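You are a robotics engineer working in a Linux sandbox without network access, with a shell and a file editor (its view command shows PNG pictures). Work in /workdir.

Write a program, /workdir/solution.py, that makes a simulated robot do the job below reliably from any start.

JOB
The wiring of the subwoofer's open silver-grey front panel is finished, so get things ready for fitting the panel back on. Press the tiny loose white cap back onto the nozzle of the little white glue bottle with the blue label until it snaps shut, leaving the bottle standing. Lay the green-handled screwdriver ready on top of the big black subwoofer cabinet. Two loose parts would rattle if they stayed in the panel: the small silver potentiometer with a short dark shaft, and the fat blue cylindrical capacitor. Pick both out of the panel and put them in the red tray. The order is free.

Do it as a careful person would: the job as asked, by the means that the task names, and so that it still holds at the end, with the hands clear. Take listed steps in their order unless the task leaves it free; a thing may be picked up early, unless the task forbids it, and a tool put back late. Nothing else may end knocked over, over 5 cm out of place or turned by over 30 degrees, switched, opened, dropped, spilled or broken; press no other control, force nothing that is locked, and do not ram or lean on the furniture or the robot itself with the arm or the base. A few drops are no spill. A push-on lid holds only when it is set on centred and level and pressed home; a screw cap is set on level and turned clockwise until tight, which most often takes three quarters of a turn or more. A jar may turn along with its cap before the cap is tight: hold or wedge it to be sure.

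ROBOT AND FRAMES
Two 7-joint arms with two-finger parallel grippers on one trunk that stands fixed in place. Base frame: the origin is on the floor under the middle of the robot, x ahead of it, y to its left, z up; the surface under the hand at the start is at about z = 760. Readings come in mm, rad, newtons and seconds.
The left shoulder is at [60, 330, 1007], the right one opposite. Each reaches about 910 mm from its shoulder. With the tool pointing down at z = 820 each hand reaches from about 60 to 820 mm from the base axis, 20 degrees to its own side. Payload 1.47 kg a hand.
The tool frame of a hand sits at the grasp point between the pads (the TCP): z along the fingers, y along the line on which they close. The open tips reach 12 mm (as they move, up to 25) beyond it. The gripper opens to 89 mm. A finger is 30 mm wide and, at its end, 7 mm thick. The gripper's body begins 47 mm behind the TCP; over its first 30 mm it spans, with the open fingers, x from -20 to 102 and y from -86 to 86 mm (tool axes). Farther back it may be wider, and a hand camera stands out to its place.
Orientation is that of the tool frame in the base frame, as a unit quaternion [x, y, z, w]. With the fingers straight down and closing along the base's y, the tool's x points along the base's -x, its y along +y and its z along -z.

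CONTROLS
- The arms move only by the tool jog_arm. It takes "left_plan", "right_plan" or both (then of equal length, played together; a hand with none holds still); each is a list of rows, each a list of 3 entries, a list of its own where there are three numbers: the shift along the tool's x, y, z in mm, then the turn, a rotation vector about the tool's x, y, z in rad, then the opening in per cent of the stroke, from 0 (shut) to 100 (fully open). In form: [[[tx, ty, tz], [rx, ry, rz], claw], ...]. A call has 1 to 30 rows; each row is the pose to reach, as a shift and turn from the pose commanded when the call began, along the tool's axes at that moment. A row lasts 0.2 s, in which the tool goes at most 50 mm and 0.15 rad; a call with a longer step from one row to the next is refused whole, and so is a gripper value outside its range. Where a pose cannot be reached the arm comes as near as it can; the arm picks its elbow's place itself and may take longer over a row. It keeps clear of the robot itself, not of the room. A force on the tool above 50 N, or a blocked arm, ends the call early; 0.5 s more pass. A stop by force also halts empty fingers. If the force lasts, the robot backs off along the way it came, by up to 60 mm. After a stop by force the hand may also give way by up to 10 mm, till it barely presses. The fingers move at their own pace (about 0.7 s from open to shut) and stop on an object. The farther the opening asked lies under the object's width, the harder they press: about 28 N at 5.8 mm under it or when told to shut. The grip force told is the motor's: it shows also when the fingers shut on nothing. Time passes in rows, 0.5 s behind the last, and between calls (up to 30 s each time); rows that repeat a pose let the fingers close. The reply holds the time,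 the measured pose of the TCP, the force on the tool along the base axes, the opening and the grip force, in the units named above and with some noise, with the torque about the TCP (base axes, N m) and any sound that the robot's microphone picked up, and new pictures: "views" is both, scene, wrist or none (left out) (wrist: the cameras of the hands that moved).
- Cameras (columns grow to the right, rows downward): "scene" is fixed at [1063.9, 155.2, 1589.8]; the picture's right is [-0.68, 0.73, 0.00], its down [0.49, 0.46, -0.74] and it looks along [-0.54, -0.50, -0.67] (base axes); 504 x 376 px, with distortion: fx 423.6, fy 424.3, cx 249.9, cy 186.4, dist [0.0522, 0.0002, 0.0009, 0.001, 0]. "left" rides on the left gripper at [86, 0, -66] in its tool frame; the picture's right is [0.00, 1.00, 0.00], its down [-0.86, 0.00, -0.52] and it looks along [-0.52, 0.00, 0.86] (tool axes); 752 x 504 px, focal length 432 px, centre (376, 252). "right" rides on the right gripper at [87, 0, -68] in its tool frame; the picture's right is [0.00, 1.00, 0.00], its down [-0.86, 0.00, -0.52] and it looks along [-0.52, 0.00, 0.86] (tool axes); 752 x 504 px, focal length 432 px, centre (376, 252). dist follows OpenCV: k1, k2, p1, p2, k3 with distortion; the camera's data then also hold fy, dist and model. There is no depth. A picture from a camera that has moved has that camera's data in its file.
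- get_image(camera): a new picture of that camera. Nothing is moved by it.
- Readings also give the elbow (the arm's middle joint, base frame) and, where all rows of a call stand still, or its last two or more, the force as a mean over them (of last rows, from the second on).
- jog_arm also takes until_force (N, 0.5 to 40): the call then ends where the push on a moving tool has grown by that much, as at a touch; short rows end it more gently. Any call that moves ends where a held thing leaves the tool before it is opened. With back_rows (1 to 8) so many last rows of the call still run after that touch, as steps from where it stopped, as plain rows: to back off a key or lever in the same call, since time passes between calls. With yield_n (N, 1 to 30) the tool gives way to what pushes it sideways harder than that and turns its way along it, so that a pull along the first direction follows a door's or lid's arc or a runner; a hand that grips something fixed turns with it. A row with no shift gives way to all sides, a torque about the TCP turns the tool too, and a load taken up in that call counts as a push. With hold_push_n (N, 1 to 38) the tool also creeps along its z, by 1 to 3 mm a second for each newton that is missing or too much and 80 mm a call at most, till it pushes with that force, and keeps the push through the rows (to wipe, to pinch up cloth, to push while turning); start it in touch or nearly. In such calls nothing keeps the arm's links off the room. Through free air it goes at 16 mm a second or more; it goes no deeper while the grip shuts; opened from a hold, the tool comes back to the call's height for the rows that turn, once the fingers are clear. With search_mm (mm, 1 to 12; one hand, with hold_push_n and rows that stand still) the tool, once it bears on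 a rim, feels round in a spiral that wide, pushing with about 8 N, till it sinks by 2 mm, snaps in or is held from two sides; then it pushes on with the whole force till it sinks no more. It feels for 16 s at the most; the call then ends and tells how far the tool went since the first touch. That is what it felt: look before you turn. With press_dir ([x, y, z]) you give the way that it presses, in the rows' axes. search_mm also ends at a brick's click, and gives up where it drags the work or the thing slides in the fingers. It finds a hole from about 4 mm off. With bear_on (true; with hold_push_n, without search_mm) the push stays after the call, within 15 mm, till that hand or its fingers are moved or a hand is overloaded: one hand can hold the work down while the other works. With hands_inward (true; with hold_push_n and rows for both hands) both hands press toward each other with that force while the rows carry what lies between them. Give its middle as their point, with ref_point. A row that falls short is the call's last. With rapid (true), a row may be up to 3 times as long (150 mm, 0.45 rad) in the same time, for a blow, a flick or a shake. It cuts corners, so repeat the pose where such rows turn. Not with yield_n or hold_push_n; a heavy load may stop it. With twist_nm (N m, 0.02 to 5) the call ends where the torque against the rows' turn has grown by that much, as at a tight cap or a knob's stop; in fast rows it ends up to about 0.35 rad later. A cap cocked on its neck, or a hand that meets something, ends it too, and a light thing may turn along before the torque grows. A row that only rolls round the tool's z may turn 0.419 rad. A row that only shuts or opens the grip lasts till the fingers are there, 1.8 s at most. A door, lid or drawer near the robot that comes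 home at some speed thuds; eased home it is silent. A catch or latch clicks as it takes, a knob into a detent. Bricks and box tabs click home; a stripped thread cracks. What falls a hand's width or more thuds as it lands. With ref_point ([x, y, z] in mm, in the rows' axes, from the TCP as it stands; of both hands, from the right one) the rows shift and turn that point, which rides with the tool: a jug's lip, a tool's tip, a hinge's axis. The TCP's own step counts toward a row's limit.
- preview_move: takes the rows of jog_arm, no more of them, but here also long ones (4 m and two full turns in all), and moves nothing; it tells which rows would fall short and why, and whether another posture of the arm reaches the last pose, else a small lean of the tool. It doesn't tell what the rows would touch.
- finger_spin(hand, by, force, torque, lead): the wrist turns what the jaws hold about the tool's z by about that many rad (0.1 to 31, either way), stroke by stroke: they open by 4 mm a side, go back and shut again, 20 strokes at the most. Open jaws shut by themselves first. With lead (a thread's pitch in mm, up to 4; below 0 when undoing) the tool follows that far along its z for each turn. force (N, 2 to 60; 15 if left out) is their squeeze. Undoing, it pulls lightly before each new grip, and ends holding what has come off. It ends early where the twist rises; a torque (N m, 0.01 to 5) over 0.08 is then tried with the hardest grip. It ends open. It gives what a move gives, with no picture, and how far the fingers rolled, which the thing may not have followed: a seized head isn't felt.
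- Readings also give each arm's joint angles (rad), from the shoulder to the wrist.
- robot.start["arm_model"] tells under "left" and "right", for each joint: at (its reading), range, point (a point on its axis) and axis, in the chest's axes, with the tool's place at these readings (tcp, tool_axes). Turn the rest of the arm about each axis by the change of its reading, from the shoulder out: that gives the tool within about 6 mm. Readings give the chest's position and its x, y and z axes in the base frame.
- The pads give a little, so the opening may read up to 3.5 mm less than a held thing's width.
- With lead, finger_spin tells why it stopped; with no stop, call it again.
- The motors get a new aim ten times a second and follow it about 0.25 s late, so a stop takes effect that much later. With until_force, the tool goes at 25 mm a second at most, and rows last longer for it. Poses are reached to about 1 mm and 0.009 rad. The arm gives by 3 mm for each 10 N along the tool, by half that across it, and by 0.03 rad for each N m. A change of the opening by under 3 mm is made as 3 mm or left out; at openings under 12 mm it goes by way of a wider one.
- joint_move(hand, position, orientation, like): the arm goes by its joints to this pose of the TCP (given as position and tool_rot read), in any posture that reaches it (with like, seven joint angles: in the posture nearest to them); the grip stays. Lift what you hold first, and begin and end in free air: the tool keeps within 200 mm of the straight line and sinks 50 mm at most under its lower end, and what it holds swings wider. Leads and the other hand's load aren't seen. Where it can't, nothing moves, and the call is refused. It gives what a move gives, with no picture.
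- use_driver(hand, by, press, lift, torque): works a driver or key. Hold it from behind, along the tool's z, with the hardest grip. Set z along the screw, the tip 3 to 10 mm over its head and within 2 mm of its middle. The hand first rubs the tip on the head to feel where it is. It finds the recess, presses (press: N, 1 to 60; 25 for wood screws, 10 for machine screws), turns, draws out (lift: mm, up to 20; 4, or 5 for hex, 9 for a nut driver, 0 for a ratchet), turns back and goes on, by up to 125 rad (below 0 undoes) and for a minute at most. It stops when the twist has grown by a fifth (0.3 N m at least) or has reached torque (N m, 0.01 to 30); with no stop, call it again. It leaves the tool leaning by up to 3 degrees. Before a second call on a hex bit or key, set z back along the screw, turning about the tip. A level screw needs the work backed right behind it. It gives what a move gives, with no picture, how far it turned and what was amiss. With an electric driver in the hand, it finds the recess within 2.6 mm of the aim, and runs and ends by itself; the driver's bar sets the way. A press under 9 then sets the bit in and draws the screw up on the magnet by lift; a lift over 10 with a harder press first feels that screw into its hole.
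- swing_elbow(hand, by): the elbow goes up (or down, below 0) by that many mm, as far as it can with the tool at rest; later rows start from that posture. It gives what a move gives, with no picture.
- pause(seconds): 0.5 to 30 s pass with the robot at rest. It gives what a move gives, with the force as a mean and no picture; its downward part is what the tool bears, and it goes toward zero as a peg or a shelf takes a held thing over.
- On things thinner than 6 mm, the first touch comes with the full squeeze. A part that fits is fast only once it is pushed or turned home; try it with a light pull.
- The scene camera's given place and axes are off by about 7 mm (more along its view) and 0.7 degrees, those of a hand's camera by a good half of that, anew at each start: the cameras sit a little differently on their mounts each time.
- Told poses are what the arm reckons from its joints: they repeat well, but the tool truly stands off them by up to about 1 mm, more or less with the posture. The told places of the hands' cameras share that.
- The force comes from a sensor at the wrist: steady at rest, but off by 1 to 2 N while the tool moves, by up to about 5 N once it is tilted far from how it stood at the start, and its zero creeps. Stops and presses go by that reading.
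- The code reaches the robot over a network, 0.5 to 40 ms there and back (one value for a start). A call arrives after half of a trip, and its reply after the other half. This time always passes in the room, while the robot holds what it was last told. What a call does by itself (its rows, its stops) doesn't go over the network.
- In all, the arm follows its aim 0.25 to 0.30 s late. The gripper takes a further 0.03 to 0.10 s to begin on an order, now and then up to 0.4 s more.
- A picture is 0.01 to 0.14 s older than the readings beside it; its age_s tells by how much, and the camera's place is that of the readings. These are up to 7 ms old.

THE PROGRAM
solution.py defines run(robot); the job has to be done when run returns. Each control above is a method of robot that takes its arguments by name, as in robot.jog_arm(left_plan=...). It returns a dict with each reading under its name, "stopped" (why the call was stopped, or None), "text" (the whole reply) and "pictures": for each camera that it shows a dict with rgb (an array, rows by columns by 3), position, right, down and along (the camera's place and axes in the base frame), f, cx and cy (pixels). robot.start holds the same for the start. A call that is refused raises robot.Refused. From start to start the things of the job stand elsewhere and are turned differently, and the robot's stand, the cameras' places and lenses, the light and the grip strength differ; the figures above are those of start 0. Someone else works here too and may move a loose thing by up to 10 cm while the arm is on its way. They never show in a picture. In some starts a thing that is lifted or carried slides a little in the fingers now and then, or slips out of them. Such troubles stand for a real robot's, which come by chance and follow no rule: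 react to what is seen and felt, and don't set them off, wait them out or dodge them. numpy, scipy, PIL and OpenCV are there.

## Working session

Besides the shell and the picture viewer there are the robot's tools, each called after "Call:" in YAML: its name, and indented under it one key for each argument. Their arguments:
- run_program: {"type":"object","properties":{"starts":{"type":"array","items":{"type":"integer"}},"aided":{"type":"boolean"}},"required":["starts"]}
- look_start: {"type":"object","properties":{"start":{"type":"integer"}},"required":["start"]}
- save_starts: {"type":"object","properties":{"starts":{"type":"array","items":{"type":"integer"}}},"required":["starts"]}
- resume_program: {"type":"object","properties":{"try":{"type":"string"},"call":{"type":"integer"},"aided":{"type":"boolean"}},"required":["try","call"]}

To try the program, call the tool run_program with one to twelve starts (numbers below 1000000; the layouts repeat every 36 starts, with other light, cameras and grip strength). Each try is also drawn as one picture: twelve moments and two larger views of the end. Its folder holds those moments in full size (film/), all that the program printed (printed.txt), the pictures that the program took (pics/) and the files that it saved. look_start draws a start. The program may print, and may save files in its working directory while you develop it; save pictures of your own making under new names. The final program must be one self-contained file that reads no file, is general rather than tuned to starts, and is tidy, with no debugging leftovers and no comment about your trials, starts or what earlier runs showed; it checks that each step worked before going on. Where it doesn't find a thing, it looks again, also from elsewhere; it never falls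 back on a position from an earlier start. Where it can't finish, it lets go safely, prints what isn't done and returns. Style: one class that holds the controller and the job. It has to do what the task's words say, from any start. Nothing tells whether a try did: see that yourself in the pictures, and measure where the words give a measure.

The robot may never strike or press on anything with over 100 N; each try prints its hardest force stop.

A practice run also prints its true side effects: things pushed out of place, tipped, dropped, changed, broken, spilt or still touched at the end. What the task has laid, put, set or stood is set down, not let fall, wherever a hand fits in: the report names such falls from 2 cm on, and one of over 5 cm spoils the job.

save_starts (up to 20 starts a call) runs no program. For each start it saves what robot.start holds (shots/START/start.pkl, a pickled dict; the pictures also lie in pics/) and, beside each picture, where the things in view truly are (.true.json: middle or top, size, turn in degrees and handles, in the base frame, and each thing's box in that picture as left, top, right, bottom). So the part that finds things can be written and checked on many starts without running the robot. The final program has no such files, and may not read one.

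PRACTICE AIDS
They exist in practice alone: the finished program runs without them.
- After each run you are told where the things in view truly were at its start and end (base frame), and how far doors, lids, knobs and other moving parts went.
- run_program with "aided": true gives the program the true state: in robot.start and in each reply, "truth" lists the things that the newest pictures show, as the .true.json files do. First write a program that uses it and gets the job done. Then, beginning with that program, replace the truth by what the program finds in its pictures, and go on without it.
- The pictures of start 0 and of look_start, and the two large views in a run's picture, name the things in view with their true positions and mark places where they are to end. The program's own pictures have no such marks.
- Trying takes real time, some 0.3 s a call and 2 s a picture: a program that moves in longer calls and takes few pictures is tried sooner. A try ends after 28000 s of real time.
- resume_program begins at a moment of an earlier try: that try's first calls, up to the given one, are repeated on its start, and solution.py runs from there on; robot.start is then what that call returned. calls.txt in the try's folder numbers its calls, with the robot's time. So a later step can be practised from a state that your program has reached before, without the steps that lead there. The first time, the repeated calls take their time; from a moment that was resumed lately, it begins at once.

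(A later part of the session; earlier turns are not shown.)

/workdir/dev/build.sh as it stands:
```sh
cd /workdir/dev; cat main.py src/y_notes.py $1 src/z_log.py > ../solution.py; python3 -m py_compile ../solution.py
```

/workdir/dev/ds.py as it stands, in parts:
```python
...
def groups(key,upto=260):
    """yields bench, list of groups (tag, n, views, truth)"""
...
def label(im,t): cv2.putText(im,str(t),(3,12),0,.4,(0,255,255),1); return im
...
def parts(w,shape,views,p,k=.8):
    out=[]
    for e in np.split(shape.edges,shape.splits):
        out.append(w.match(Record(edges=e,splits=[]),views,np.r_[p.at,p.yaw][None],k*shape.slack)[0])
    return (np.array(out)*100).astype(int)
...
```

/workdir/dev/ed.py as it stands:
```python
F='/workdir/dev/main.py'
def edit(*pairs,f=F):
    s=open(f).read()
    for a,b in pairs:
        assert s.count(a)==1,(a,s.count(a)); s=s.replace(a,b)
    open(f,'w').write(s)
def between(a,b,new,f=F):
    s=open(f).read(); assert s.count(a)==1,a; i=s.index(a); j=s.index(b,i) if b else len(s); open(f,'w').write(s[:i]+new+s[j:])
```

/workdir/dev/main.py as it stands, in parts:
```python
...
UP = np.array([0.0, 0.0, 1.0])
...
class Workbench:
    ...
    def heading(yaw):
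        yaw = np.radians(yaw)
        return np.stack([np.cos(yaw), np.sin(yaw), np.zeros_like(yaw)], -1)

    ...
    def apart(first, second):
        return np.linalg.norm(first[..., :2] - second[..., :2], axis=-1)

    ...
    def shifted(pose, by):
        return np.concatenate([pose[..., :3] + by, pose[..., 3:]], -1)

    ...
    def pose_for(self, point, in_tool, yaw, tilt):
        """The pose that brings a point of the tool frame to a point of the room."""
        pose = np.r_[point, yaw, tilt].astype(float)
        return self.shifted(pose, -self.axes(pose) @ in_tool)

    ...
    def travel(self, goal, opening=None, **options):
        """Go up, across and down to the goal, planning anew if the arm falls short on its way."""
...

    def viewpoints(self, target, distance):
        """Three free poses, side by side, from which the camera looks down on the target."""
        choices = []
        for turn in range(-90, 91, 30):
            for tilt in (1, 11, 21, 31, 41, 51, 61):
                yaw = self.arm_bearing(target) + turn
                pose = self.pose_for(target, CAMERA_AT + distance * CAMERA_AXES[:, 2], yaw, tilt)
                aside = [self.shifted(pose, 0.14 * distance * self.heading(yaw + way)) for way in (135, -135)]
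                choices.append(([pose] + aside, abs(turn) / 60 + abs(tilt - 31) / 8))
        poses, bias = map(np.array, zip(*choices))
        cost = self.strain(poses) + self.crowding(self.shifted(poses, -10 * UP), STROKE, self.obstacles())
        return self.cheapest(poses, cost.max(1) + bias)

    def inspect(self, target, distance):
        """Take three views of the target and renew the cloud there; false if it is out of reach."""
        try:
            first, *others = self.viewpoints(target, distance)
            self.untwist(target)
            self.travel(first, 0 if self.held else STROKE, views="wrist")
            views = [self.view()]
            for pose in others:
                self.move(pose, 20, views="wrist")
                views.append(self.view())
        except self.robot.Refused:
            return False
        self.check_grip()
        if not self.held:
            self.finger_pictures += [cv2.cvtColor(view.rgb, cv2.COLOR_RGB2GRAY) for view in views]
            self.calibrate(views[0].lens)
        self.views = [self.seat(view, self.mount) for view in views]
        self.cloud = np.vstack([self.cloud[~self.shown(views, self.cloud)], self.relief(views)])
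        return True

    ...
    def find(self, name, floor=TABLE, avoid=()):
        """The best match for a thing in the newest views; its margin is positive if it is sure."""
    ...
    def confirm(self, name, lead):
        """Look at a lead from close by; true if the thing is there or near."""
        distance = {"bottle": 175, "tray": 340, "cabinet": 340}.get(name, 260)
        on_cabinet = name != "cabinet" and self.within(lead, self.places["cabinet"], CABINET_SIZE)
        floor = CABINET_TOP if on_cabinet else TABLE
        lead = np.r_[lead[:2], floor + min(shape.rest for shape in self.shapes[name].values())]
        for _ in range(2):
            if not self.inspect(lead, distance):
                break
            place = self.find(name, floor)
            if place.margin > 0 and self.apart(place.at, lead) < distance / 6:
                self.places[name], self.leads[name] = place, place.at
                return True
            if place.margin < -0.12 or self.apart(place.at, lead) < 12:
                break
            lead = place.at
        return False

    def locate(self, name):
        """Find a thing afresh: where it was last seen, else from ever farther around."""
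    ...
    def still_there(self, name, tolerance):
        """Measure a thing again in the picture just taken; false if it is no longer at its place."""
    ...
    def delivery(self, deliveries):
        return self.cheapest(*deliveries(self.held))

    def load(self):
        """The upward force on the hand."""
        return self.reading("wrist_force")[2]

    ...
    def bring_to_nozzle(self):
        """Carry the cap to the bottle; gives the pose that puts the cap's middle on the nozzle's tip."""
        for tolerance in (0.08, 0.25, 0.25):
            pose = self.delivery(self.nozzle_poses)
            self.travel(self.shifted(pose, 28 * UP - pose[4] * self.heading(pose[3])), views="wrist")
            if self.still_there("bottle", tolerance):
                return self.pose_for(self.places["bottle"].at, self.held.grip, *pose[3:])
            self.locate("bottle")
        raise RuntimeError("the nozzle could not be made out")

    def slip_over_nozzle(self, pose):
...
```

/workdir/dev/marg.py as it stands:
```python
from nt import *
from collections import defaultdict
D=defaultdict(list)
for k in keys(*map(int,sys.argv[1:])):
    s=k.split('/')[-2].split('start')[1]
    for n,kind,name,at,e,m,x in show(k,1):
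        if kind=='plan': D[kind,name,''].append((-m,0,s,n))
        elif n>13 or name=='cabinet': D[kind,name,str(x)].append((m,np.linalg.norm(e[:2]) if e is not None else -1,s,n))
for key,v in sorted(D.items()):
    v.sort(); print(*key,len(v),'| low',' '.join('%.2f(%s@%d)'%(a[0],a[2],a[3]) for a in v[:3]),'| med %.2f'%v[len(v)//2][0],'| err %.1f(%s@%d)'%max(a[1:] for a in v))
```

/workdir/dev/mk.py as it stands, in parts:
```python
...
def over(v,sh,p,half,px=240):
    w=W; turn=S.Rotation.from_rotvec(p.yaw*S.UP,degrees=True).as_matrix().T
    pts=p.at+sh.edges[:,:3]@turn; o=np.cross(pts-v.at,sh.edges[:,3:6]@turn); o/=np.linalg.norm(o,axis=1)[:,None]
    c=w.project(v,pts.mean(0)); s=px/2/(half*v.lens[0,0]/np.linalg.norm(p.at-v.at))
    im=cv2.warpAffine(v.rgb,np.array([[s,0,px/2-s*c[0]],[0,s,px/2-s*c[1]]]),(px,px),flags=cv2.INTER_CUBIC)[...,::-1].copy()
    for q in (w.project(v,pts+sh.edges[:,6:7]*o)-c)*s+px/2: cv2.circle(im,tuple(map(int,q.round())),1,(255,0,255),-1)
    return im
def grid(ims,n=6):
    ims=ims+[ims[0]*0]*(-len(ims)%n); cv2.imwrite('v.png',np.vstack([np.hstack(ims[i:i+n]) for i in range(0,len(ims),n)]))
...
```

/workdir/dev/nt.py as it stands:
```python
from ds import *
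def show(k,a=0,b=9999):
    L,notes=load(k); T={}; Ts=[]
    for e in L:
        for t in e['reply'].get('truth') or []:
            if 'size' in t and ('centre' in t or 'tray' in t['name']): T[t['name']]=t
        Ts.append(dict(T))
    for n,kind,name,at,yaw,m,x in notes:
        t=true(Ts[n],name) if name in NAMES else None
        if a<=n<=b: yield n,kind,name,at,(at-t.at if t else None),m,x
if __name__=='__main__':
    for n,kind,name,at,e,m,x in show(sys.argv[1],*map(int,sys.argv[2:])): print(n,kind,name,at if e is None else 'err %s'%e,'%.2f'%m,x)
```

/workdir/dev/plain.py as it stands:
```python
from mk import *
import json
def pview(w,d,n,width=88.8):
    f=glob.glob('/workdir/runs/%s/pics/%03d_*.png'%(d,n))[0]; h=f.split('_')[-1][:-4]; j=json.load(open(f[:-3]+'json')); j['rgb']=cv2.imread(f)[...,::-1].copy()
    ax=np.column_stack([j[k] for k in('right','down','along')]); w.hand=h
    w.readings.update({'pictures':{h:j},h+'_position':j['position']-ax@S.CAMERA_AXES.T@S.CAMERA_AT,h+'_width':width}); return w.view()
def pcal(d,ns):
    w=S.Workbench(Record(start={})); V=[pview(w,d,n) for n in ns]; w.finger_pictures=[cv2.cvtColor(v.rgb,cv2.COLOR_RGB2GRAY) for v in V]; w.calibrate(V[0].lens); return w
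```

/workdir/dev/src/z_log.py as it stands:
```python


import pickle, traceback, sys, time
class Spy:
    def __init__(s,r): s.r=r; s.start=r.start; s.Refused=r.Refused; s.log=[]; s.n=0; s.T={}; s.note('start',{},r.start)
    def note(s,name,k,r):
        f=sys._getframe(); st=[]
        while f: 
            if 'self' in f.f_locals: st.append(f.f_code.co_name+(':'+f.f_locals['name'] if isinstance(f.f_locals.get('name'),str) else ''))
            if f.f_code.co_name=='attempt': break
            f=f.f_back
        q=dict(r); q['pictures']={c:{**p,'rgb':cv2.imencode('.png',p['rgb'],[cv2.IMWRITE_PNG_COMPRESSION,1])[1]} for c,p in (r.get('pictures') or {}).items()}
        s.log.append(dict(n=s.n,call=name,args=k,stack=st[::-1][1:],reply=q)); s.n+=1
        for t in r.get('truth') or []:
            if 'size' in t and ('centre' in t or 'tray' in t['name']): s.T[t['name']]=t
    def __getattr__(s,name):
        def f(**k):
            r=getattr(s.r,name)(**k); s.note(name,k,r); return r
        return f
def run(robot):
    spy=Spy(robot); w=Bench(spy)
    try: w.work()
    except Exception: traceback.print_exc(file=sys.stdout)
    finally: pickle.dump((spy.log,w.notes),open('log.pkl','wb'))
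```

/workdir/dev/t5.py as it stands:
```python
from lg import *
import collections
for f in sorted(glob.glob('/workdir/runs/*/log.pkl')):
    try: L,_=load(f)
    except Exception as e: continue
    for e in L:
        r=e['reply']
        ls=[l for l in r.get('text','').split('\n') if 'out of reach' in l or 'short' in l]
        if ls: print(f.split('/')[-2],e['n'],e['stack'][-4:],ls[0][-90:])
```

Call:
run_program:
  starts: [93612,100813,108014,115215,122416,129617,136818,144019,151220,158421,165622,172823]
  aided: true

```text
start 93612: the program ran to its end; ended at 304 s after 121 calls; force stops 0; side effects: none; picture: runs/022_start93612/film.png
truly, at the start (base frame, mm): instant glue bottle middle [755.0, 102.0, 811.0], turned 168.0 degrees; green screwdriver middle [739.0, 39.0, 774.0], turned -45.0 degrees; subwoofer cabinet middle [812.0, 422.0, 880.0], turned -32.0 degrees; loose potentiometer middle [624.0, 234.0, 783.0], turned -45.0 degrees; red scrap tray top [389.0, 417.0, 763.0], turned -45.0 degrees; blue capacitor middle [672.0, 168.0, 784.0], turned 45.0 degrees
truly, at the end (base frame, mm): instant glue bottle middle [755.0, 102.0, 811.0], turned 168.0 degrees; green screwdriver middle [829.0, 458.0, 1004.0], turned 59.0 degrees; subwoofer cabinet middle [812.0, 422.0, 880.0], turned -32.0 degrees; loose potentiometer middle [373.0, 437.0, 776.0], turned -134.0 degrees; red scrap tray top [389.0, 417.0, 763.0], turned -45.0 degrees; blue capacitor middle [405.0, 403.0, 774.0], turned 44.0 degrees; red solder spool middle [474.0, 364.0, 800.0], turned 155.0 degrees; red scrap tray middle [389.0, 417.0, 772.0], turned -45.0 degrees; speaker mains cord middle [549.0, 366.0, 716.0]; satellite speaker middle [557.0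, 561.0, 836.0], turned 152.0 degrees; ribbon cable wire middle [690.0, 310.0, 831.0]; ribbon cable wire middle [693.0, 310.0, 831.0]; ribbon cable wire middle [695.0, 309.0, 832.0]; ribbon cable wire middle [698.0, 309.0, 833.0]; silver front panel middle [656.0, 208.0, 785.0], turned -60.0 degrees; white speaker wire middle [613.0, 550.0, 776.0]
truly, parts that move: speaker switch turns from -11 (shut) to 11 (open) degrees: -11 at the start, -11 to -11 on the way, -11 at the end

start 100813: the program ran to its end; ended at 299 s after 124 calls; force stops 0; side effects: none; picture: runs/022_start100813/film.png
truly, at the start (base frame, mm): instant glue bottle middle [826.0, 46.0, 811.0], turned -112.0 degrees; green screwdriver middle [774.0, 4.0, 774.0], turned -45.0 degrees; subwoofer cabinet middle [848.0, 387.0, 880.0], turned -32.0 degrees; loose potentiometer middle [659.0, 198.0, 783.0], turned -45.0 degrees; red scrap tray top [424.0, 382.0, 763.0], turned -45.0 degrees; blue capacitor middle [708.0, 133.0, 784.0], turned 45.0 degrees
truly, at the end (base frame, mm): instant glue bottle middle [826.0, 45.0, 811.0], turned -112.0 degrees; green screwdriver middle [867.0, 428.0, 1004.0], turned 27.0 degrees; subwoofer cabinet middle [848.0, 387.0, 880.0], turned -32.0 degrees; loose potentiometer middle [406.0, 398.0, 776.0], turned -140.0 degrees; red scrap tray top [424.0, 382.0, 763.0], turned -45.0 degrees; blue capacitor middle [437.0, 365.0, 775.0], turned -141.0 degrees; red solder spool middle [509.0, 328.0, 800.0], turned 155.0 degrees; red scrap tray middle [424.0, 382.0, 772.0], turned -45.0 degrees; speaker mains cord middle [584.0, 331.0, 716.0]; satellite speaker middle [592.0, 526.0, 836.0], turned 152.0 degrees; ribbon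 cable wire middle [725.0, 274.0, 831.0]; ribbon cable wire middle [728.0, 275.0, 831.0]; silver front panel middle [691.0, 173.0, 785.0], turned -60.0 degrees; white speaker wire middle [649.0, 515.0, 776.0]; speaker switch middle [403.0, 242.0, 626.0], turned to -11.0 degrees (shut -11.0, open 11.0); speaker plug middle [444.0, 193.0, 618.0], turned -45.0 degrees
truly, parts that move: speaker switch turns from -11 (shut) to 11 (open) degrees: -11 at the start, -11 to -11 on the way, -11 at the end

start 108014: the program ran to its end; ended at 308 s after 119 calls; force stops 0; side effects: none; picture: runs/022_start108014/film.png
truly, at the start (base frame, mm): instant glue bottle middle [783.0, 66.0, 811.0], turned -49.0 degrees; green screwdriver middle [739.0, 39.0, 774.0], turned -45.0 degrees; subwoofer cabinet middle [812.0, 422.0, 880.0], turned -33.0 degrees; loose potentiometer middle [624.0, 233.0, 783.0], turned -45.0 degrees; red scrap tray top [389.0, 417.0, 763.0], turned -45.0 degrees; blue capacitor middle [672.0, 168.0, 784.0], turned 45.0 degrees
truly, at the end (base frame, mm): instant glue bottle middle [783.0, 66.0, 811.0], turned -49.0 degrees; green screwdriver middle [836.0, 456.0, 1004.0], turned 49.0 degrees; subwoofer cabinet middle [812.0, 422.0, 880.0], turned -33.0 degrees; loose potentiometer middle [375.0, 434.0, 776.0], turned 134.0 degrees; red scrap tray top [389.0, 417.0, 763.0], turned -45.0 degrees; blue capacitor middle [409.0, 403.0, 775.0], turned -132.0 degrees; red solder spool middle [474.0, 363.0, 800.0], turned 155.0 degrees; red scrap tray middle [389.0, 417.0, 772.0], turned -45.0 degrees; speaker mains cord middle [549.0, 366.0, 716.0]; satellite speaker middle [557.0, 561.0, 836.0], turned 152.0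 degrees; silver front panel middle [656.0, 208.0, 785.0], turned -60.0 degrees; white speaker wire middle [614.0, 550.0, 776.0]; speaker switch middle [368.0, 278.0, 626.0], turned to -11.0 degrees (shut -11.0, open 11.0); speaker plug middle [409.0, 228.0, 618.0], turned -45.0 degrees; white speaker wire middle [693.0, 560.0, 770.0]; satellite speaker middle [720.0, 606.0, 836.0], turned 145.0 degrees
truly, parts that move: black pincers handle turns from -4 (shut) to 22 (open) degrees: 0 at the start, 0 to 0 on the way, 0 at the end; wire stripper handle turns from -62 (shut) to 4 (open) degrees: 0 at the start, 0 to 0 on the way, 0 at the end; speaker switch turns from -11 (shut) to 11 (open) degrees: -11 at the start, -11 to -11 on the way, -11 at the end

start 115215: the program ran to its end; ended at 302 s after 125 calls; force stops 0; side effects: none; picture: runs/022_start115215/film.png
truly, at the start (base frame, mm): instant glue bottle middle [832.0, 57.0, 811.0], turned -173.0 degrees; green screwdriver middle [774.0, 4.0, 774.0], turned -45.0 degrees; subwoofer cabinet middle [848.0, 386.0, 880.0], turned -33.0 degrees; loose potentiometer middle [659.0, 198.0, 783.0], turned -45.0 degrees; red scrap tray top [424.0, 382.0, 763.0], turned -45.0 degrees; blue capacitor middle [708.0, 133.0, 784.0], turned 45.0 degrees
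truly, at the end (base frame, mm): instant glue bottle middle [832.0, 57.0, 811.0], turned -173.0 degrees; green screwdriver middle [869.0, 418.0, 1004.0], turned 29.0 degrees; subwoofer cabinet middle [848.0, 386.0, 880.0], turned -33.0 degrees; loose potentiometer middle [409.0, 396.0, 776.0], turned 0.0 degrees; red scrap tray top [424.0, 382.0, 763.0], turned -45.0 degrees; blue capacitor middle [444.0, 364.0, 775.0], turned -135.0 degrees; red scrap tray middle [424.0, 382.0, 772.0], turned -45.0 degrees; red solder spool middle [509.0, 328.0, 800.0], turned 155.0 degrees; black key fob middle [383.0, 580.0, 764.0], turned -80.0 degrees; satellite speaker middle [592.0, 525.0, 836.0], turned 152.0 degrees; speaker mains cord middle [584.0, 331.0, 716.0]; black motorbike key middle [226.0, 622.0, 763.0], turned -45.0 degrees; speaker switch middle [403.0, 242.0, 626.0], turned to -11.0 degrees (shut -11.0, open 11.0); bunch of keys middle [290.0, 731.0, 766.0], turned -45.0 degrees; speaker plug middle [444.0, 192.0, 618.0], turned -45.0 degrees; ribbon cable wire middle [726.0, 274.0, 831.0]
truly, parts that move: speaker switch turns from -11 (shut) to 11 (open) degrees: -11 at the start, -11 to -11 on the way, -11 at the end

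start 122416: the program ran to its end; ended at 287 s after 121 calls; force stops 0; side effects: none; picture: runs/022_start122416/film.png
truly, at the start (base frame, mm): instant glue bottle middle [775.0, 68.0, 811.0], turned -100.0 degrees; green screwdriver middle [739.0, 39.0, 774.0], turned -45.0 degrees; subwoofer cabinet middle [812.0, 422.0, 880.0], turned -32.0 degrees; loose potentiometer middle [624.0, 234.0, 783.0], turned -45.0 degrees; red scrap tray top [389.0, 417.0, 763.0], turned -45.0 degrees; blue capacitor middle [672.0, 168.0, 784.0], turned 45.0 degrees
truly, at the end (base frame, mm): instant glue bottle middle [774.0, 69.0, 811.0], turned -100.0 degrees; green screwdriver middle [831.0, 463.0, 1004.0], turned 37.0 degrees; subwoofer cabinet middle [812.0, 422.0, 880.0], turned -32.0 degrees; loose potentiometer middle [371.0, 434.0, 776.0], turned -135.0 degrees; red scrap tray top [389.0, 417.0, 763.0], turned -45.0 degrees; blue capacitor middle [407.0, 403.0, 775.0], turned -130.0 degrees; red scrap tray middle [389.0, 417.0, 772.0], turned -45.0 degrees; red solder spool middle [474.0, 364.0, 800.0], turned 155.0 degrees; satellite speaker middle [557.0, 561.0, 836.0], turned 152.0 degrees; speaker mains cord middle [549.0, 366.0, 716.0]; white speaker wire middle [613.0, 550.0, 776.0]; speaker switch middle [368.0, 278.0, 626.0], turned to -11.0 degrees (shut -11.0, open 11.0); speaker plug middle [409.0, 228.0, 618.0], turned -45.0 degrees; satellite speaker middle [719.0, 606.0, 836.0], turned 145.0 degrees; silver front panel middle [656.0, 208.0, 785.0], turned -59.0 degrees
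truly, parts that move: speaker switch turns from -11 (shut) to 11 (open) degrees: -11 at the start, -11 to -11 on the way, -11 at the end

start 129617: the program ran to its end; ended at 294 s after 117 calls; force stops 0; side effects: none; picture: runs/022_start129617/film.png
truly, at the start (base frame, mm): instant glue bottle middle [838.0, 39.0, 811.0], turned 78.0 degrees; green screwdriver middle [810.0, -31.0, 774.0], turned -45.0 degrees; subwoofer cabinet middle [883.0, 351.0, 880.0], turned -32.0 degrees; loose potentiometer middle [694.0, 163.0, 783.0], turned -45.0 degrees; red scrap tray top [459.0, 347.0, 763.0], turned -45.0 degrees; blue capacitor middle [743.0, 98.0, 784.0], turned 45.0 degrees
truly, at the end (base frame, mm): instant glue bottle middle [837.0, 40.0, 811.0], turned 78.0 degrees; green screwdriver middle [906.0, 381.0, 1004.0], turned 16.0 degrees; subwoofer cabinet middle [883.0, 351.0, 880.0], turned -32.0 degrees; loose potentiometer middle [442.0, 366.0, 776.0], turned 136.0 degrees; red scrap tray top [460.0, 347.0, 763.0], turned -45.0 degrees; blue capacitor middle [477.0, 328.0, 775.0], turned 47.0 degrees; red scrap tray middle [460.0, 347.0, 772.0], turned -45.0 degrees; red solder spool middle [544.0, 293.0, 800.0], turned 155.0 degrees; black key fob middle [418.0, 545.0, 764.0], turned -80.0 degrees; satellite speaker middle [628.0, 490.0, 836.0], turned 152.0 degrees; speaker mains cord middle [619.0, 296.0, 716.0]; black motorbike key middle [261.0, 587.0, 763.0], turned -45.0 degrees; speaker switch middle [439.0, 207.0, 626.0], turned to -11.0 degrees (shut -11.0, open 11.0); bunch of keys middle [325.0, 695.0, 766.0], turned -45.0 degrees; black phone middle [424.0, 706.0, 764.0], turned 35.0 degrees; satellite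 speaker middle [579.0, 700.0, 836.0], turned 162.0 degrees
truly, parts that move: speaker switch turns from -11 (shut) to 11 (open) degrees: -11 at the start, -11 to -11 on the way, -11 at the end

start 136818: the program ran to its end; ended at 300 s after 120 calls; force stops 0; side effects: none; picture: runs/022_start136818/film.png
truly, at the start (base frame, mm): instant glue bottle middle [788.0, 77.0, 811.0], turned -105.0 degrees; green screwdriver middle [739.0, 39.0, 774.0], turned -45.0 degrees; subwoofer cabinet middle [812.0, 422.0, 880.0], turned -32.0 degrees; loose potentiometer middle [624.0, 234.0, 783.0], turned -45.0 degrees; red scrap tray top [389.0, 417.0, 763.0], turned -45.0 degrees; blue capacitor middle [672.0, 168.0, 784.0], turned 45.0 degrees
truly, at the end (base frame, mm): instant glue bottle middle [788.0, 77.0, 811.0], turned -105.0 degrees; green screwdriver middle [828.0, 461.0, 1004.0], turned 48.0 degrees; subwoofer cabinet middle [812.0, 422.0, 880.0], turned -32.0 degrees; loose potentiometer middle [372.0, 436.0, 776.0], turned 137.0 degrees; red scrap tray top [389.0, 417.0, 763.0], turned -45.0 degrees; blue capacitor middle [404.0, 401.0, 775.0], turned -138.0 degrees; red solder spool middle [474.0, 364.0, 800.0], turned 155.0 degrees; red scrap tray middle [389.0, 417.0, 772.0], turned -45.0 degrees; speaker mains cord middle [549.0, 366.0, 716.0]; satellite speaker middle [557.0, 561.0, 836.0], turned 152.0 degrees; ribbon cable wire middle [690.0, 310.0, 831.0]; ribbon cable wire middle [693.0, 310.0, 831.0]; ribbon cable wire middle [695.0, 309.0, 832.0]; ribbon cable wire middle [698.0, 309.0, 833.0]; silver front panel middle [656.0, 208.0, 785.0], turned -60.0 degrees; white speaker wire middle [613.0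, 550.0, 776.0]
truly, parts that move: speaker switch turns from -11 (shut) to 11 (open) degrees: -11 at the start, -11 to -11 on the way, -11 at the end

start 144019: the program ran to its end; ended at 296 s after 121 calls; force stops 0; side effects: none; picture: runs/022_start144019/film.png
truly, at the start (base frame, mm): instant glue bottle middle [556.0, -511.0, 811.0], turned 169.0 degrees; green screwdriver middle [500.0, -545.0, 774.0], turned -90.0 degrees; subwoofer cabinet middle [823.0, -326.0, 880.0], turned -78.0 degrees; loose potentiometer middle [556.0, -326.0, 783.0], turned -90.0 degrees; red scrap tray top [520.0, -30.0, 763.0], turned -90.0 degrees; blue capacitor middle [544.0, -407.0, 784.0], turned 0.0 degrees; red solder spool middle [542.0, -128.0, 800.0], turned 110.0 degrees; red scrap tray middle [520.0, -30.0, 772.0], turned -90.0 degrees
truly, at the end (base frame, mm): instant glue bottle middle [557.0, -511.0, 811.0], turned 169.0 degrees; green screwdriver middle [866.0, -322.0, 1004.0], turned 10.0 degrees; subwoofer cabinet middle [823.0, -326.0, 880.0], turned -78.0 degrees; loose potentiometer middle [520.0, -5.0, 776.0], turned -60.0 degrees; red scrap tray top [520.0, -30.0, 763.0], turned -90.0 degrees; blue capacitor middle [521.0, -52.0, 775.0], turned 0.0 degrees; red solder spool middle [542.0, -128.0, 800.0], turned 110.0 degrees; red scrap tray middle [520.0, -30.0, 772.0], turned -90.0 degrees; speaker mains cord middle [597.0, -179.0, 716.0]; satellite speaker middle [740.0, -48.0, 836.0], turned 107.0 degrees; speaker switch middle [407.0, -114.0, 626.0], turned to -11.0 degrees (shut -11.0, open 11.0); black key fob middle [631.0, 140.0, 764.0], turned -125.0 degrees; speaker plug middle [400.0, -178.0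, 618.0], turned -90.0 degrees; ribbon cable wire middle [657.0, -320.0, 831.0]; ribbon cable wire middle [659.0, -322.0, 831.0]; ribbon cable wire middle [660.0, -324.0, 832.0]
truly, parts that move: speaker switch turns from -11 (shut) to 11 (open) degrees: -11 at the start, -11 to -11 on the way, -11 at the end

start 151220: the program ran to its end; ended at 302 s after 114 calls; force stops 0; side effects: none; picture: runs/022_start151220/film.png
truly, at the start (base frame, mm): instant glue bottle middle [547.0, -487.0, 811.0], turned -42.0 degrees; green screwdriver middle [500.0, -495.0, 774.0], turned -90.0 degrees; subwoofer cabinet middle [823.0, -276.0, 880.0], turned -78.0 degrees; loose potentiometer middle [556.0, -276.0, 783.0], turned -90.0 degrees; red scrap tray top [520.0, 20.0, 763.0], turned -90.0 degrees; blue capacitor middle [544.0, -357.0, 784.0], turned 0.0 degrees; red test probe middle [443.0, -531.0, 766.0], turned 90.0 degrees; glue cap middle [460.0, -470.0, 766.0], turned -90.0 degrees; black test probe middle [458.0, -536.0, 766.0], turned 90.0 degrees
truly, at the end (base frame, mm): instant glue bottle middle [546.0, -486.0, 811.0], turned -42.0 degrees; green screwdriver middle [862.0, -268.0, 1004.0], turned 14.0 degrees; subwoofer cabinet middle [823.0, -276.0, 880.0], turned -78.0 degrees; loose potentiometer middle [519.0, 48.0, 776.0], turned -175.0 degrees; red scrap tray top [520.0, 20.0, 763.0], turned -90.0 degrees; blue capacitor middle [522.0, -2.0, 775.0], turned 3.0 degrees; red solder spool middle [542.0, -78.0, 800.0], turned 110.0 degrees; red scrap tray middle [520.0, 20.0, 772.0], turned -90.0 degrees; speaker mains cord middle [597.0, -129.0, 716.0]; satellite speaker middle [740.0, 3.0, 836.0], turned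 107.0 degrees; ribbon cable wire middle [657.0, -269.0, 831.0]; ribbon cable wire middle [659.0, -271.0, 831.0]; ribbon cable wire middle [660.0, -273.0, 832.0]; ribbon cable wire middle [661.0, -275.0, 833.0]; white speaker wire middle [773.0, -45.0, 776.0]; silver front panel middle [561.0, -317.0, 785.0], turned -105.0 degrees
truly, parts that move: speaker switch turns from -11 (shut) to 11 (open) degrees: -11 at the start, -11 to -11 on the way, -11 at the end

start 158421: the program ran to its end; ended at 312 s after 122 calls; force stops 0; side effects: none; picture: runs/022_start158421/film.png
truly, at the start (base frame, mm): instant glue bottle middle [567.0, -490.0, 811.0], turned 24.0 degrees; green screwdriver middle [500.0, -495.0, 774.0], turned -90.0 degrees; subwoofer cabinet middle [823.0, -276.0, 880.0], turned -78.0 degrees; loose potentiometer middle [556.0, -276.0, 783.0], turned -90.0 degrees; red scrap tray top [520.0, 20.0, 763.0], turned -90.0 degrees; blue capacitor middle [544.0, -357.0, 784.0], turned 0.0 degrees
truly, at the end (base frame, mm): instant glue bottle middle [566.0, -489.0, 811.0], turned 24.0 degrees; green screwdriver middle [864.0, -257.0, 1004.0], turned 13.0 degrees; subwoofer cabinet middle [823.0, -276.0, 880.0], turned -78.0 degrees; loose potentiometer middle [519.0, 47.0, 776.0], turned -176.0 degrees; red scrap tray top [520.0, 20.0, 763.0], turned -90.0 degrees; blue capacitor middle [524.0, -3.0, 775.0], turned 6.0 degrees; red solder spool middle [542.0, -78.0, 800.0], turned 110.0 degrees; red scrap tray middle [520.0, 20.0, 772.0], turned -90.0 degrees; speaker mains cord middle [597.0, -129.0, 716.0]; satellite speaker middle [740.0, 3.0, 836.0], turned 107.0 degrees; ribbon cable wire middle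 [657.0, -269.0, 831.0]; ribbon cable wire middle [659.0, -271.0, 831.0]; ribbon cable wire middle [660.0, -273.0, 832.0]; ribbon cable wire middle [662.0, -275.0, 833.0]; white speaker wire middle [773.0, -45.0, 776.0]; silver front panel middle [561.0, -317.0, 785.0], turned -105.0 degrees
truly, parts that move: speaker switch turns from -11 (shut) to 11 (open) degrees: -11 at the start, -11 to -11 on the way, -11 at the end

start 165622: the program ran to its end; ended at 314 s after 126 calls; force stops 0; side effects: none; picture: runs/022_start165622/film.png
truly, at the start (base frame, mm): instant glue bottle middle [735.0, 153.0, 811.0], turned -36.0 degrees; green screwdriver middle [704.0, 74.0, 774.0], turned -45.0 degrees; subwoofer cabinet middle [777.0, 457.0, 880.0], turned -33.0 degrees; loose potentiometer middle [588.0, 269.0, 783.0], turned -45.0 degrees; red scrap tray top [354.0, 453.0, 763.0], turned -45.0 degrees; blue capacitor middle [637.0, 203.0, 784.0], turned 45.0 degrees
truly, at the end (base frame, mm): instant glue bottle middle [735.0, 153.0, 811.0], turned -36.0 degrees; green screwdriver middle [801.0, 490.0, 1004.0], turned 57.0 degrees; subwoofer cabinet middle [777.0, 457.0, 880.0], turned -33.0 degrees; loose potentiometer middle [336.0, 472.0, 776.0], turned -137.0 degrees; red scrap tray top [354.0, 453.0, 763.0], turned -45.0 degrees; blue capacitor middle [371.0, 436.0, 775.0], turned 46.0 degrees; red solder spool middle [438.0, 399.0, 800.0], turned 155.0 degrees; red scrap tray middle [354.0, 453.0, 772.0], turned -45.0 degrees; speaker mains cord middle [513.0, 401.0, 716.0]; satellite speaker middle [522.0, 596.0, 836.0], turned 152.0 degrees; ribbon cable wire middle [655.0, 345.0, 831.0]; ribbon cable wire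 middle [658.0, 345.0, 831.0]; ribbon cable wire middle [660.0, 344.0, 832.0]; ribbon cable wire middle [662.0, 344.0, 833.0]; silver front panel middle [620.0, 243.0, 785.0], turned -60.0 degrees; white speaker wire middle [578.0, 585.0, 776.0]
truly, parts that move: speaker switch turns from -11 (shut) to 11 (open) degrees: -11 at the start, -11 to -11 on the way, -11 at the end

start 172823: the program ran to its end; ended at 435 s after 175 calls; force stops 0; side effects: none; picture: runs/022_start172823/film.png
truly, at the start (base frame, mm): instant glue bottle middle [643.0, -504.0, 811.0], turned 123.0 degrees; green screwdriver middle [600.0, -495.0, 774.0], turned -90.0 degrees; subwoofer cabinet middle [923.0, -276.0, 880.0], turned -78.0 degrees; loose potentiometer middle [656.0, -276.0, 783.0], turned -90.0 degrees; red scrap tray top [620.0, 20.0, 763.0], turned -90.0 degrees; blue capacitor middle [644.0, -357.0, 784.0], turned 0.0 degrees
truly, at the end (base frame, mm): instant glue bottle middle [643.0, -504.0, 811.0], turned 123.0 degrees; green screwdriver middle [939.0, -278.0, 1004.0], turned 3.0 degrees; subwoofer cabinet middle [923.0, -276.0, 880.0], turned -78.0 degrees; loose potentiometer middle [619.0, 41.0, 776.0], turned -92.0 degrees; red scrap tray top [620.0, 20.0, 763.0], turned -90.0 degrees; blue capacitor middle [622.0, -4.0, 775.0], turned 3.0 degrees; red solder spool middle [642.0, -78.0, 800.0], turned 110.0 degrees; red scrap tray middle [620.0, 20.0, 772.0], turned -90.0 degrees; speaker mains cord middle [697.0, -129.0, 716.0]; satellite speaker middle [840.0, 3.0, 836.0], turned 107.0 degrees; speaker switch middle [507.0, -64.0, 626.0], turned to -11.0 degrees (shut -11.0, open 11.0); black key fob middle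 [731.0, 190.0, 764.0], turned -125.0 degrees; speaker plug middle [500.0, -128.0, 618.0], turned -90.0 degrees; ribbon cable wire middle [757.0, -269.0, 831.0]; ribbon cable wire middle [759.0, -271.0, 831.0]; ribbon cable wire middle [760.0, -273.0, 832.0]
truly, parts that move: speaker switch turns from -11 (shut) to 11 (open) degrees: -11 at the start, -11 to -11 on the way, -11 at the end
```

```bash
cd /workdir/dev; cp main.py main_v3.py; python ana.py 22 | cut -c1-300; python marg.py 22 | cut -c1-220; sed -i "s#runs/\*/log#runs/'+sys.argv[1]+'*/log#" t5.py; python t5.py 022; python nt.py 22:172823 0 200 | cut -c1-120
```

```text
022_start93612 l ++++ touch 1 F14@37 bp moved@22 [-3. -2.  4.]; bp moved@24 [ 2.  0. -4.]; snap@37(14N); sd slid@59 [-1.8 -1.2  4.8  3. ]; pot slid@85 [-0.2 -1.8  0.4 14. ]; pot slid@86 [0.3 0.7 0.2 7. ]; pot slid@88 [  0.4   0.1  -0.4 -21. ]
022_start100813 l ++++ touch 1 F12@38 snap@38(12N); pot slid@87 [ 1.7  0.1  8.3 22. ]; pot slid@89 [ -1.1   0.8   1.5 -26. ]; C slid@113 [ 1.4  1.9  0.1 32. ]; C slid@115 [ -0.8   0.2  -0.6 -32. ]
022_start108014 l ++++ touch 1 F11@36 snap@36(11N); pot slid@84 [-0.1 -0.9  1.  16. ]; pot slid@85 [ 0.1 -0.1  0.3  6. ]; pot slid@87 [  0.1   0.1   0.3 -22. ]; C slid@108 [ 0.8  0.2  0.4 11. ]; C slid@110 [ -0.7   0.5  -0.6 -11. ]
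022_start115215 l ++++ touch 1 F11@38 snap@38(11N); pot slid@87 [ 0.3 -0.   0.1 31. ]; pot slid@89 [  0.   -0.3  -0.3 -30. ]; C slid@112 [ 0.8 -0.8 -0.4 31. ]; C slid@114 [ -0.2   0.4  -0.1 -30. ]
022_start122416 l ++++ touch 1 F12@36 bp moved@22 [-4. -3.  4.]; bp moved@24 [ 3.  1. -4.]; snap@36(12N); sd slid@59 [-7.   0.8 14.9 11. ]; pot slid@83 [ 0.2 -0.3  2.2 -2. ]; C slid@107 [-1.1 -1.3  0.6 11. ]; C slid@110 [ -0.5   0.3   0.1 -11. ]
022_start129617 l ++++ touch 1 F8@35 snap@35(8N); sd slid@57 [-1.2 -0.7  3.2  2. ]; pot slid@81 [-0.1  0.8  0.3 22. ]; pot slid@83 [ -0.9  -0.6   0.9 -26. ]
022_start136818 l ++++ touch 1 F10@36 snap@36(10N); pot slid@85 [-1.2 -0.7 -0.3 16. ]; pot slid@86 [ 0.4  0.6 -0.5  6. ]; pot slid@88 [ -1.    0.1   0.3 -22. ]; pot slid@90 [-0.6 -0.6  1.3 -4. ]; C slid@109 [ 0.6 -0.5 -2.2 31. ]; C slid@111 [  0.3  -0.2   0.  -31. ]
022_start144019 r ++++ touch 1 F16@40 snap@40(16N); pot slid@87 [-0.5  0.9  0.2 31. ]; pot slid@89 [ -0.3  -0.2   0.1 -31. ]; C slid@110 [ -0.2   0.3  -1.  -21. ]; C slid@112 [-0.1 -0.8  0.3 21. ]
022_start151220 r ++++ touch 1 F9@33 sd moved@22 [ 9.  0. -2.]; cap slid@26 [ 0.7 -0.5 -1.9  0. ]; snap@33(9N); sd slid@53 [-2.4  0.6  3.6 -2. ]; pot slid@82 [ 0.1 -0.3  1.2 -4. ]; C slid@103 [  0.5  -0.4  -0.4 -10. ]; C slid@105 [ 0.2  0.3  0.2 11. ]
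022_start158421 r ++++ touch 1 F15@38 snap@38(15N); C slid@110 [ -0.4   0.2  -0.6 -31. ]; C slid@113 [ 0.4  0.2 -0.5 31. ]
022_start165622 l ++++ touch 1 F13@40 snap@40(13N); pot slid@88 [-1.  -1.6 -0.1 11. ]; pot slid@90 [  0.4   0.5   0.1 -10. ]; C slid@112 [  1.3   0.2  -0.2 -19. ]; C slid@116 [-1.4  0.1 -0.1 17. ]
022_start172823 r ++++ touch 1 F16@95 snap@95(16N); pot slid@141 [-0.1  0.7  0.1 11. ]; pot slid@143 [ -0.6  -0.7   0.3 -11. ]; C slid@164 [ -0.9  -1.4  -0.3 -31. ]; C slid@166 [ 0.3  0.8 -0.2 31. ]
find bottle capped 12 | low 0.04(172823@104) 0.11(108014@46) 0.13(136818@47) | med 0.14 | err 1.7(165622@50)
find bottle open 23 | low -0.12(172823@34) -0.11(172823@50) -0.11(172823@58) | med 0.06 | err 231.4(172823@50)
find cabinet upright 12 | low 0.10(115215@6) 0.11(93612@6) 0.12(100813@6) | med 0.14 | err 4.6(115215@6)
find cap upright 12 | low 0.10(158421@18) 0.11(108014@18) 0.11(144019@22) | med 0.13 | err 1.9(165622@22)
find capacitor lying 24 | low 0.18(172823@156) 0.18(108014@100) 0.18(144019@102) | med 0.21 | err 2.2(144019@121)
find potentiometer upright 24 | low 0.12(93612@97) 0.12(129617@93) 0.13(151220@91) | med 0.14 | err 1.5(108014@74)
find screwdriver lying 24 | low 0.15(122416@51) 0.15(129617@49) 0.16(136818@51) | med 0.21 | err 2.7(100813@53)
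find tray upright 12 | low 0.10(144019@73) 0.10(122416@71) 0.10(172823@128) | med 0.12 | err 3.3(165622@74)
plan delivery  48 | low -9.30(165622@114) -8.48(129617@82) -7.92(172823@142) | med -1.91 | err 0.0(93612@110)
plan plan_grasp  48 | low -22.21(93612@51) -20.93(165622@54) -18.05(144019@53) | med -7.26 | err 0.0(93612@101)
still bottle True 12 | low -0.04(129617@27) -0.04(100813@27) 0.03(158421@29) | med 0.09 | err 1.8(165622@31)
still cap True 12 | low 0.01(136818@20) 0.03(108014@20) 0.03(122416@20) | med 0.05 | err 1.7(93612@20)
still capacitor True 12 | low 0.04(129617@99) 0.06(115215@106) 0.07(136818@103) | med 0.18 | err 1.8(100813@107)
still potentiometer True 12 | low -0.09(151220@73) -0.07(115215@81) -0.03(158421@80) | med -0.01 | err 1.5(108014@78)
still screwdriver True 12 | low 0.10(108014@52) 0.10(158421@54) 0.11(172823@110) | med 0.14 | err 2.1(108014@52)
still tray True 48 | low 0.02(144019@111) 0.02(172823@165) 0.03(129617@82) | med 0.11 | err 4.1(122416@94)
022_start122416 63 ['release', 'rise_to', 'move', 'follow'] ed as far as the arm can: row 5 (row 5: the arm is stretched; short by 5.0 mm and 0.0 rad)
0 find cabinet err [ 3.1  6.9 -1. ] 0.13 upright
0 find capacitor err [ 0.4  1.  -1.7] -0.03 lying
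0 find screwdriver err [-0.2 -1.4 -1. ] -0.03 lying
0 find tray err [-13.3  -3.9  22. ] -0.07 upright
6 find cabinet err [-0.7 -1.4 -1. ] 0.18 upright
10 find cap err [-1.6 -0.1  0.3] -0.03 upright
10 find screwdriver err [-1.6 -2.6 -1. ] 0.15 lying
10 find capacitor err [-1.  -0.1  3.6] 0.14 lying
10 find potentiometer err [-1.1 -0.9  2.2] 0.09 upright
14 find bottle err [-1.2 -0.1  0. ] -0.05 open
22 find bottle err [ 68.3 130.6   0. ] -0.09 open
26 find bottle err [-0.4  0.6  0. ] -0.00 open
34 find bottle err [44.9 97.5  0. ] -0.12 open
38 find bottle err [-0.6  0.6  0. ] 0.06 open
46 find bottle err [ 92.6 211.    0. ] -0.06 open
50 find bottle err [ 87.1 214.4   0. ] -0.11 open
58 find bottle err [  5.3 152.    0. ] -0.11 open
62 find bottle err [-1.4  1.6  0. ] 0.03 open
72 find bottle err [-1.1 -0.1  0. ] 0.10 open
76 find cap err [-1.1  0.4  0.3] 0.13 upright
76 plan plan_grasp [ 559.9 -467.9  790.2  240.    30. ] 12.18 
79 still cap err [-0.2 -0.5  0.3] 0.07 True
83 plan delivery [ 640.7 -502.8  884.6  -46.7   30. ] 1.91 
86 still bottle err [-1.1 -0.2  0. ] 0.11 True
104 find bottle err [-1.  -0.5  0. ] 0.04 capped
108 find screwdriver err [-1.1 -1.7 -1. ] 0.18 lying
108 plan plan_grasp [ 598.9 -453.1  790.5  270.    40. ] 14.31 
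110 still screwdriver err [-0.4 -0.1 -1. ] 0.11 True
114 plan delivery [ 892.9 -276.6 1022.4    3.5   40. ] 5.79 
124 find screwdriver err [ 1.3 -0.9  1. ] 0.21 lying
128 find tray err [-0.6 -0.8 13. ] 0.10 upright
132 find potentiometer err [-0.6 -0.9  1.7] 0.15 upright
132 plan plan_grasp [ 659.8 -276.9  802.9    0.9   20. ] 9.74 
135 still potentiometer err [-0.5 -0.8  0.6] 0.05 True
142 still tray err [ 0.7 -3.5 13. ] 0.11 True
142 plan delivery [622.8  40.5 793.3 360.1  20. ] 7.92 
152 find potentiometer err [-0.2 -1.3  1.9] 0.13 upright
152 still tray err [-0.  -0.8 13. ] 0.11 True
156 find capacitor err [-0.4 -1.2  1.8] 0.18 lying
156 plan plan_grasp [ 643.6 -353.2  803.7   90.     0. ] 0.86 
158 still capacitor err [-0.5 -1.   4. ] 0.17 True
165 still tray err [ 0.6 -0.8 13. ] 0.02 True
165 plan delivery [621.6  -0.9 791.5  92.9   0. ] 0.00 
175 find capacitor err [-0.2 -1.1 -0.1] 0.21 lying
175 still tray err [-0.7 -1.5 13. ] 0.13 True
```

```bash
cd /workdir/dev; cat bot5.py; cat bot_ds.py | head -30; cat > t9.py <<'E'
from mk import *
ims=[]
w,G=groups('22:172823',110); L,notes=load('22:172823')
for n,kind,name,at,yaw,m,sh in notes:
    if name=='bottle' and kind=='find':
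        g=[g for g in G if g.views[-1].__dict__.get('n')==n][0]; p=Record(at=at,yaw=yaw); s=w.shapes['bottle'][sh]
        print(n,sh,'%.2f'%m,yaw,parts(w,s,g.views,p)); ims.append(label(over(g.views[0],s,p,24,260),'%d %.2f'%(n,m)))
grid(ims,6)
E
python t9.py
```

```text
from mk import *
C=[c for c in pickle.load(open('/tmp/bot.pkl','rb')) if len(c.views)==1]; sh=W.shapes['bottle']['open']; rng=np.random.default_rng(0); R={}
for c in C:
    for lo,hi in ((4,7),(7,12),(12,30),(30,100)):
        for _ in range(8):
            g=np.r_[c.t.at+rng.uniform(lo,hi)*W.heading(rng.uniform(0,360)),c.t.yaw]; p=W.refine(sh,c.views,g,True)
            if W.apart(p.at,c.t.at)>2.5 and W.apart(p.at,g)<4.2: R.setdefault((lo,hi),[]).append(p.margin)
    for v in c.views: del v.tints
for k,r in R.items(): print(k,len(r),np.percentile(r,[50,90,99,100]).round(2))
from plain import *
C=[]
d='018_start79210'; w=pcal(d,(6,7,8,11,12,13,17,18,19,22,23,24)); t=Record(at=np.array([655.,-500,861]),yaw=29.)
for ns,wd in (((17,18,19),88.8),((36,),9.6),((38,40,41),9.6),((52,53,54),88.8)): C.append(Record(k='18@%d'%ns[0],views=[pview(w,d,n,wd) for n in ns],t=t,capped=False))
for k in keys(10,11,14,15,16,17,19):
    w,G=groups(k,100)
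    for g in G:
        if g.tag.endswith('confirm:bottle/inspect') and len(g.views)==3 or g.tag.endswith('bring_to_nozzle'):
            t=true(g.T,'bottle'); c=true(g.T,'cap'); v=g.views[0]
            if np.linalg.norm(w.project(v,t.at)-[376,252])<(80 if len(g.views)==3 else 200): C.append(Record(k=k.split('/')[-2][1:].replace('_start',':')+'@%d'%g.n,views=g.views,t=t,capped=np.linalg.norm(c.at-t.at)<5))
pickle.dump(C,open('/tmp/bot.pkl','wb')); print(len(C))
14 open -0.05 -20.554957749479698 [57 52 78 80 98 88]
22 open -0.09 35.313526493062774 [89 90 58 50 88 51]
26 open -0.00 -3.402521350820902 [76 77 79 88 88 61]
34 open -0.12 1.258466800988553 [54 65 64 69 70 60]
38 open 0.06 73.78814308052954 [92 92 82 77 91 68]
46 open -0.06 -9.368586185137001 [76 61 71 75 88 57]
50 open -0.11 160.9449403079258 [54 51 71 84 90 50]
58 open -0.11 95.87284507127993 [73 77 95 96 43 53]
62 open 0.03 151.25846680098854 [87 87 69 69 93 69]
72 open 0.10 142.5424189571049 [79 79 80 80 96 83]
104 capped 0.04 144.96613279604574 [59 80 80 97 98]
```

View /workdir/dev/v.png

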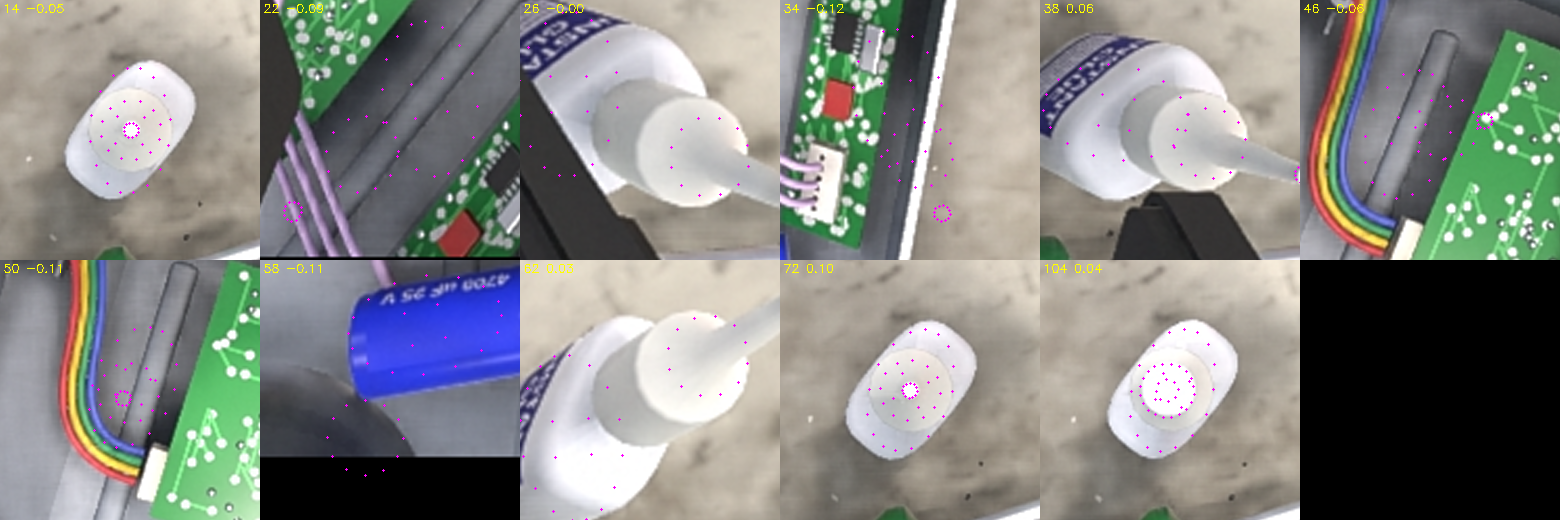

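```bash
cd /workdir/dev; python - <<'E'
from ed import *
edit(('''    def viewpoints(self, target, distance):
        """Three free poses, side by side, from which the camera looks down on the target."""''','''    def viewpoints(self, target, distance, slant=0):
        """Three free poses, side by side, from which the camera looks down on the target at about this slant."""'''),
('abs(turn) / 60 + abs(tilt - 31) / 8))','abs(turn) / 60 + abs(abs(tilt - 31) - slant) / 8))'),
('def inspect(self, target, distance):','def inspect(self, target, distance, slant=0):'),
('first, *others = self.viewpoints(target, distance)','first, *others = self.viewpoints(target, distance, slant)'),
('"""Look at a lead from close by; true if the thing is there or near."""','"""Look at a lead from close by, from above and else at a slant; true if the thing is there or near."""'),
('''        for _ in range(2):
            if not self.inspect(lead, distance):
                break
            place = self.find(name, floor)
            if place.margin > 0 and self.apart(place.at, lead) < distance / 6:
                self.places[name], self.leads[name] = place, place.at
                return True
            if place.margin < -0.12 or self.apart(place.at, lead) < 12:
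                break
            lead = place.at
        return False
''','''        slant = 0
        for _ in range(3):
            if not self.inspect(lead, distance, slant):
                break
            place = self.find(name, floor)
            centred = self.apart(place.at, lead) < distance / 6
            if centred and place.margin > 0:
                self.places[name], self.leads[name] = place, place.at
                return True
            if not centred and place.margin > -0.05:
                lead = place.at
            elif slant:
                break
            else:
                slant = 30
        return False
'''),
('''        for tolerance in (0.08, 0.25, 0.25):
            pose = self.delivery(self.nozzle_poses)
            self.travel(self.shifted(pose, 28 * UP - pose[4] * self.heading(pose[3])), views="wrist")
            if self.still_there("bottle", tolerance):
                return self.pose_for(self.places["bottle"].at, self.held.grip, *pose[3:])
            self.locate("bottle")
        raise RuntimeError("the nozzle could not be made out")
''','''        for just_seen in (False, True):
            pose = self.delivery(self.nozzle_poses)
            self.travel(self.shifted(pose, 28 * UP - pose[4] * self.heading(pose[3])), views="wrist")
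            if self.still_there("bottle", 0.08) or just_seen:
                break
            self.locate("bottle")
        return self.pose_for(self.places["bottle"].at, self.held.grip, *pose[3:])
'''))
E
cat > src/x_slant.py <<'E'


class Bench(Bench):
    def confirm(self,name,lead):
        self.force=name!='cabinet'
        try: return super().confirm(name,lead)
        finally: self.force=False
    def inspect(self,target,distance,slant=0):
        return super().inspect(target,distance,30 if self.force else slant)
E
sh build.sh src/x_slant.py; python nt.py 22:151220 15 24
```

```text
18 find cap err [0.1 0.7 0.3] 0.13 upright
18 plan plan_grasp [ 458.3 -470.3  790.2   30.    30. ] 7.28 
20 still cap err [-0.3  0.1  0.3] 0.04 True
24 plan delivery [ 546.  -485.6  884.7  -47.8   30. ] 1.86 
```

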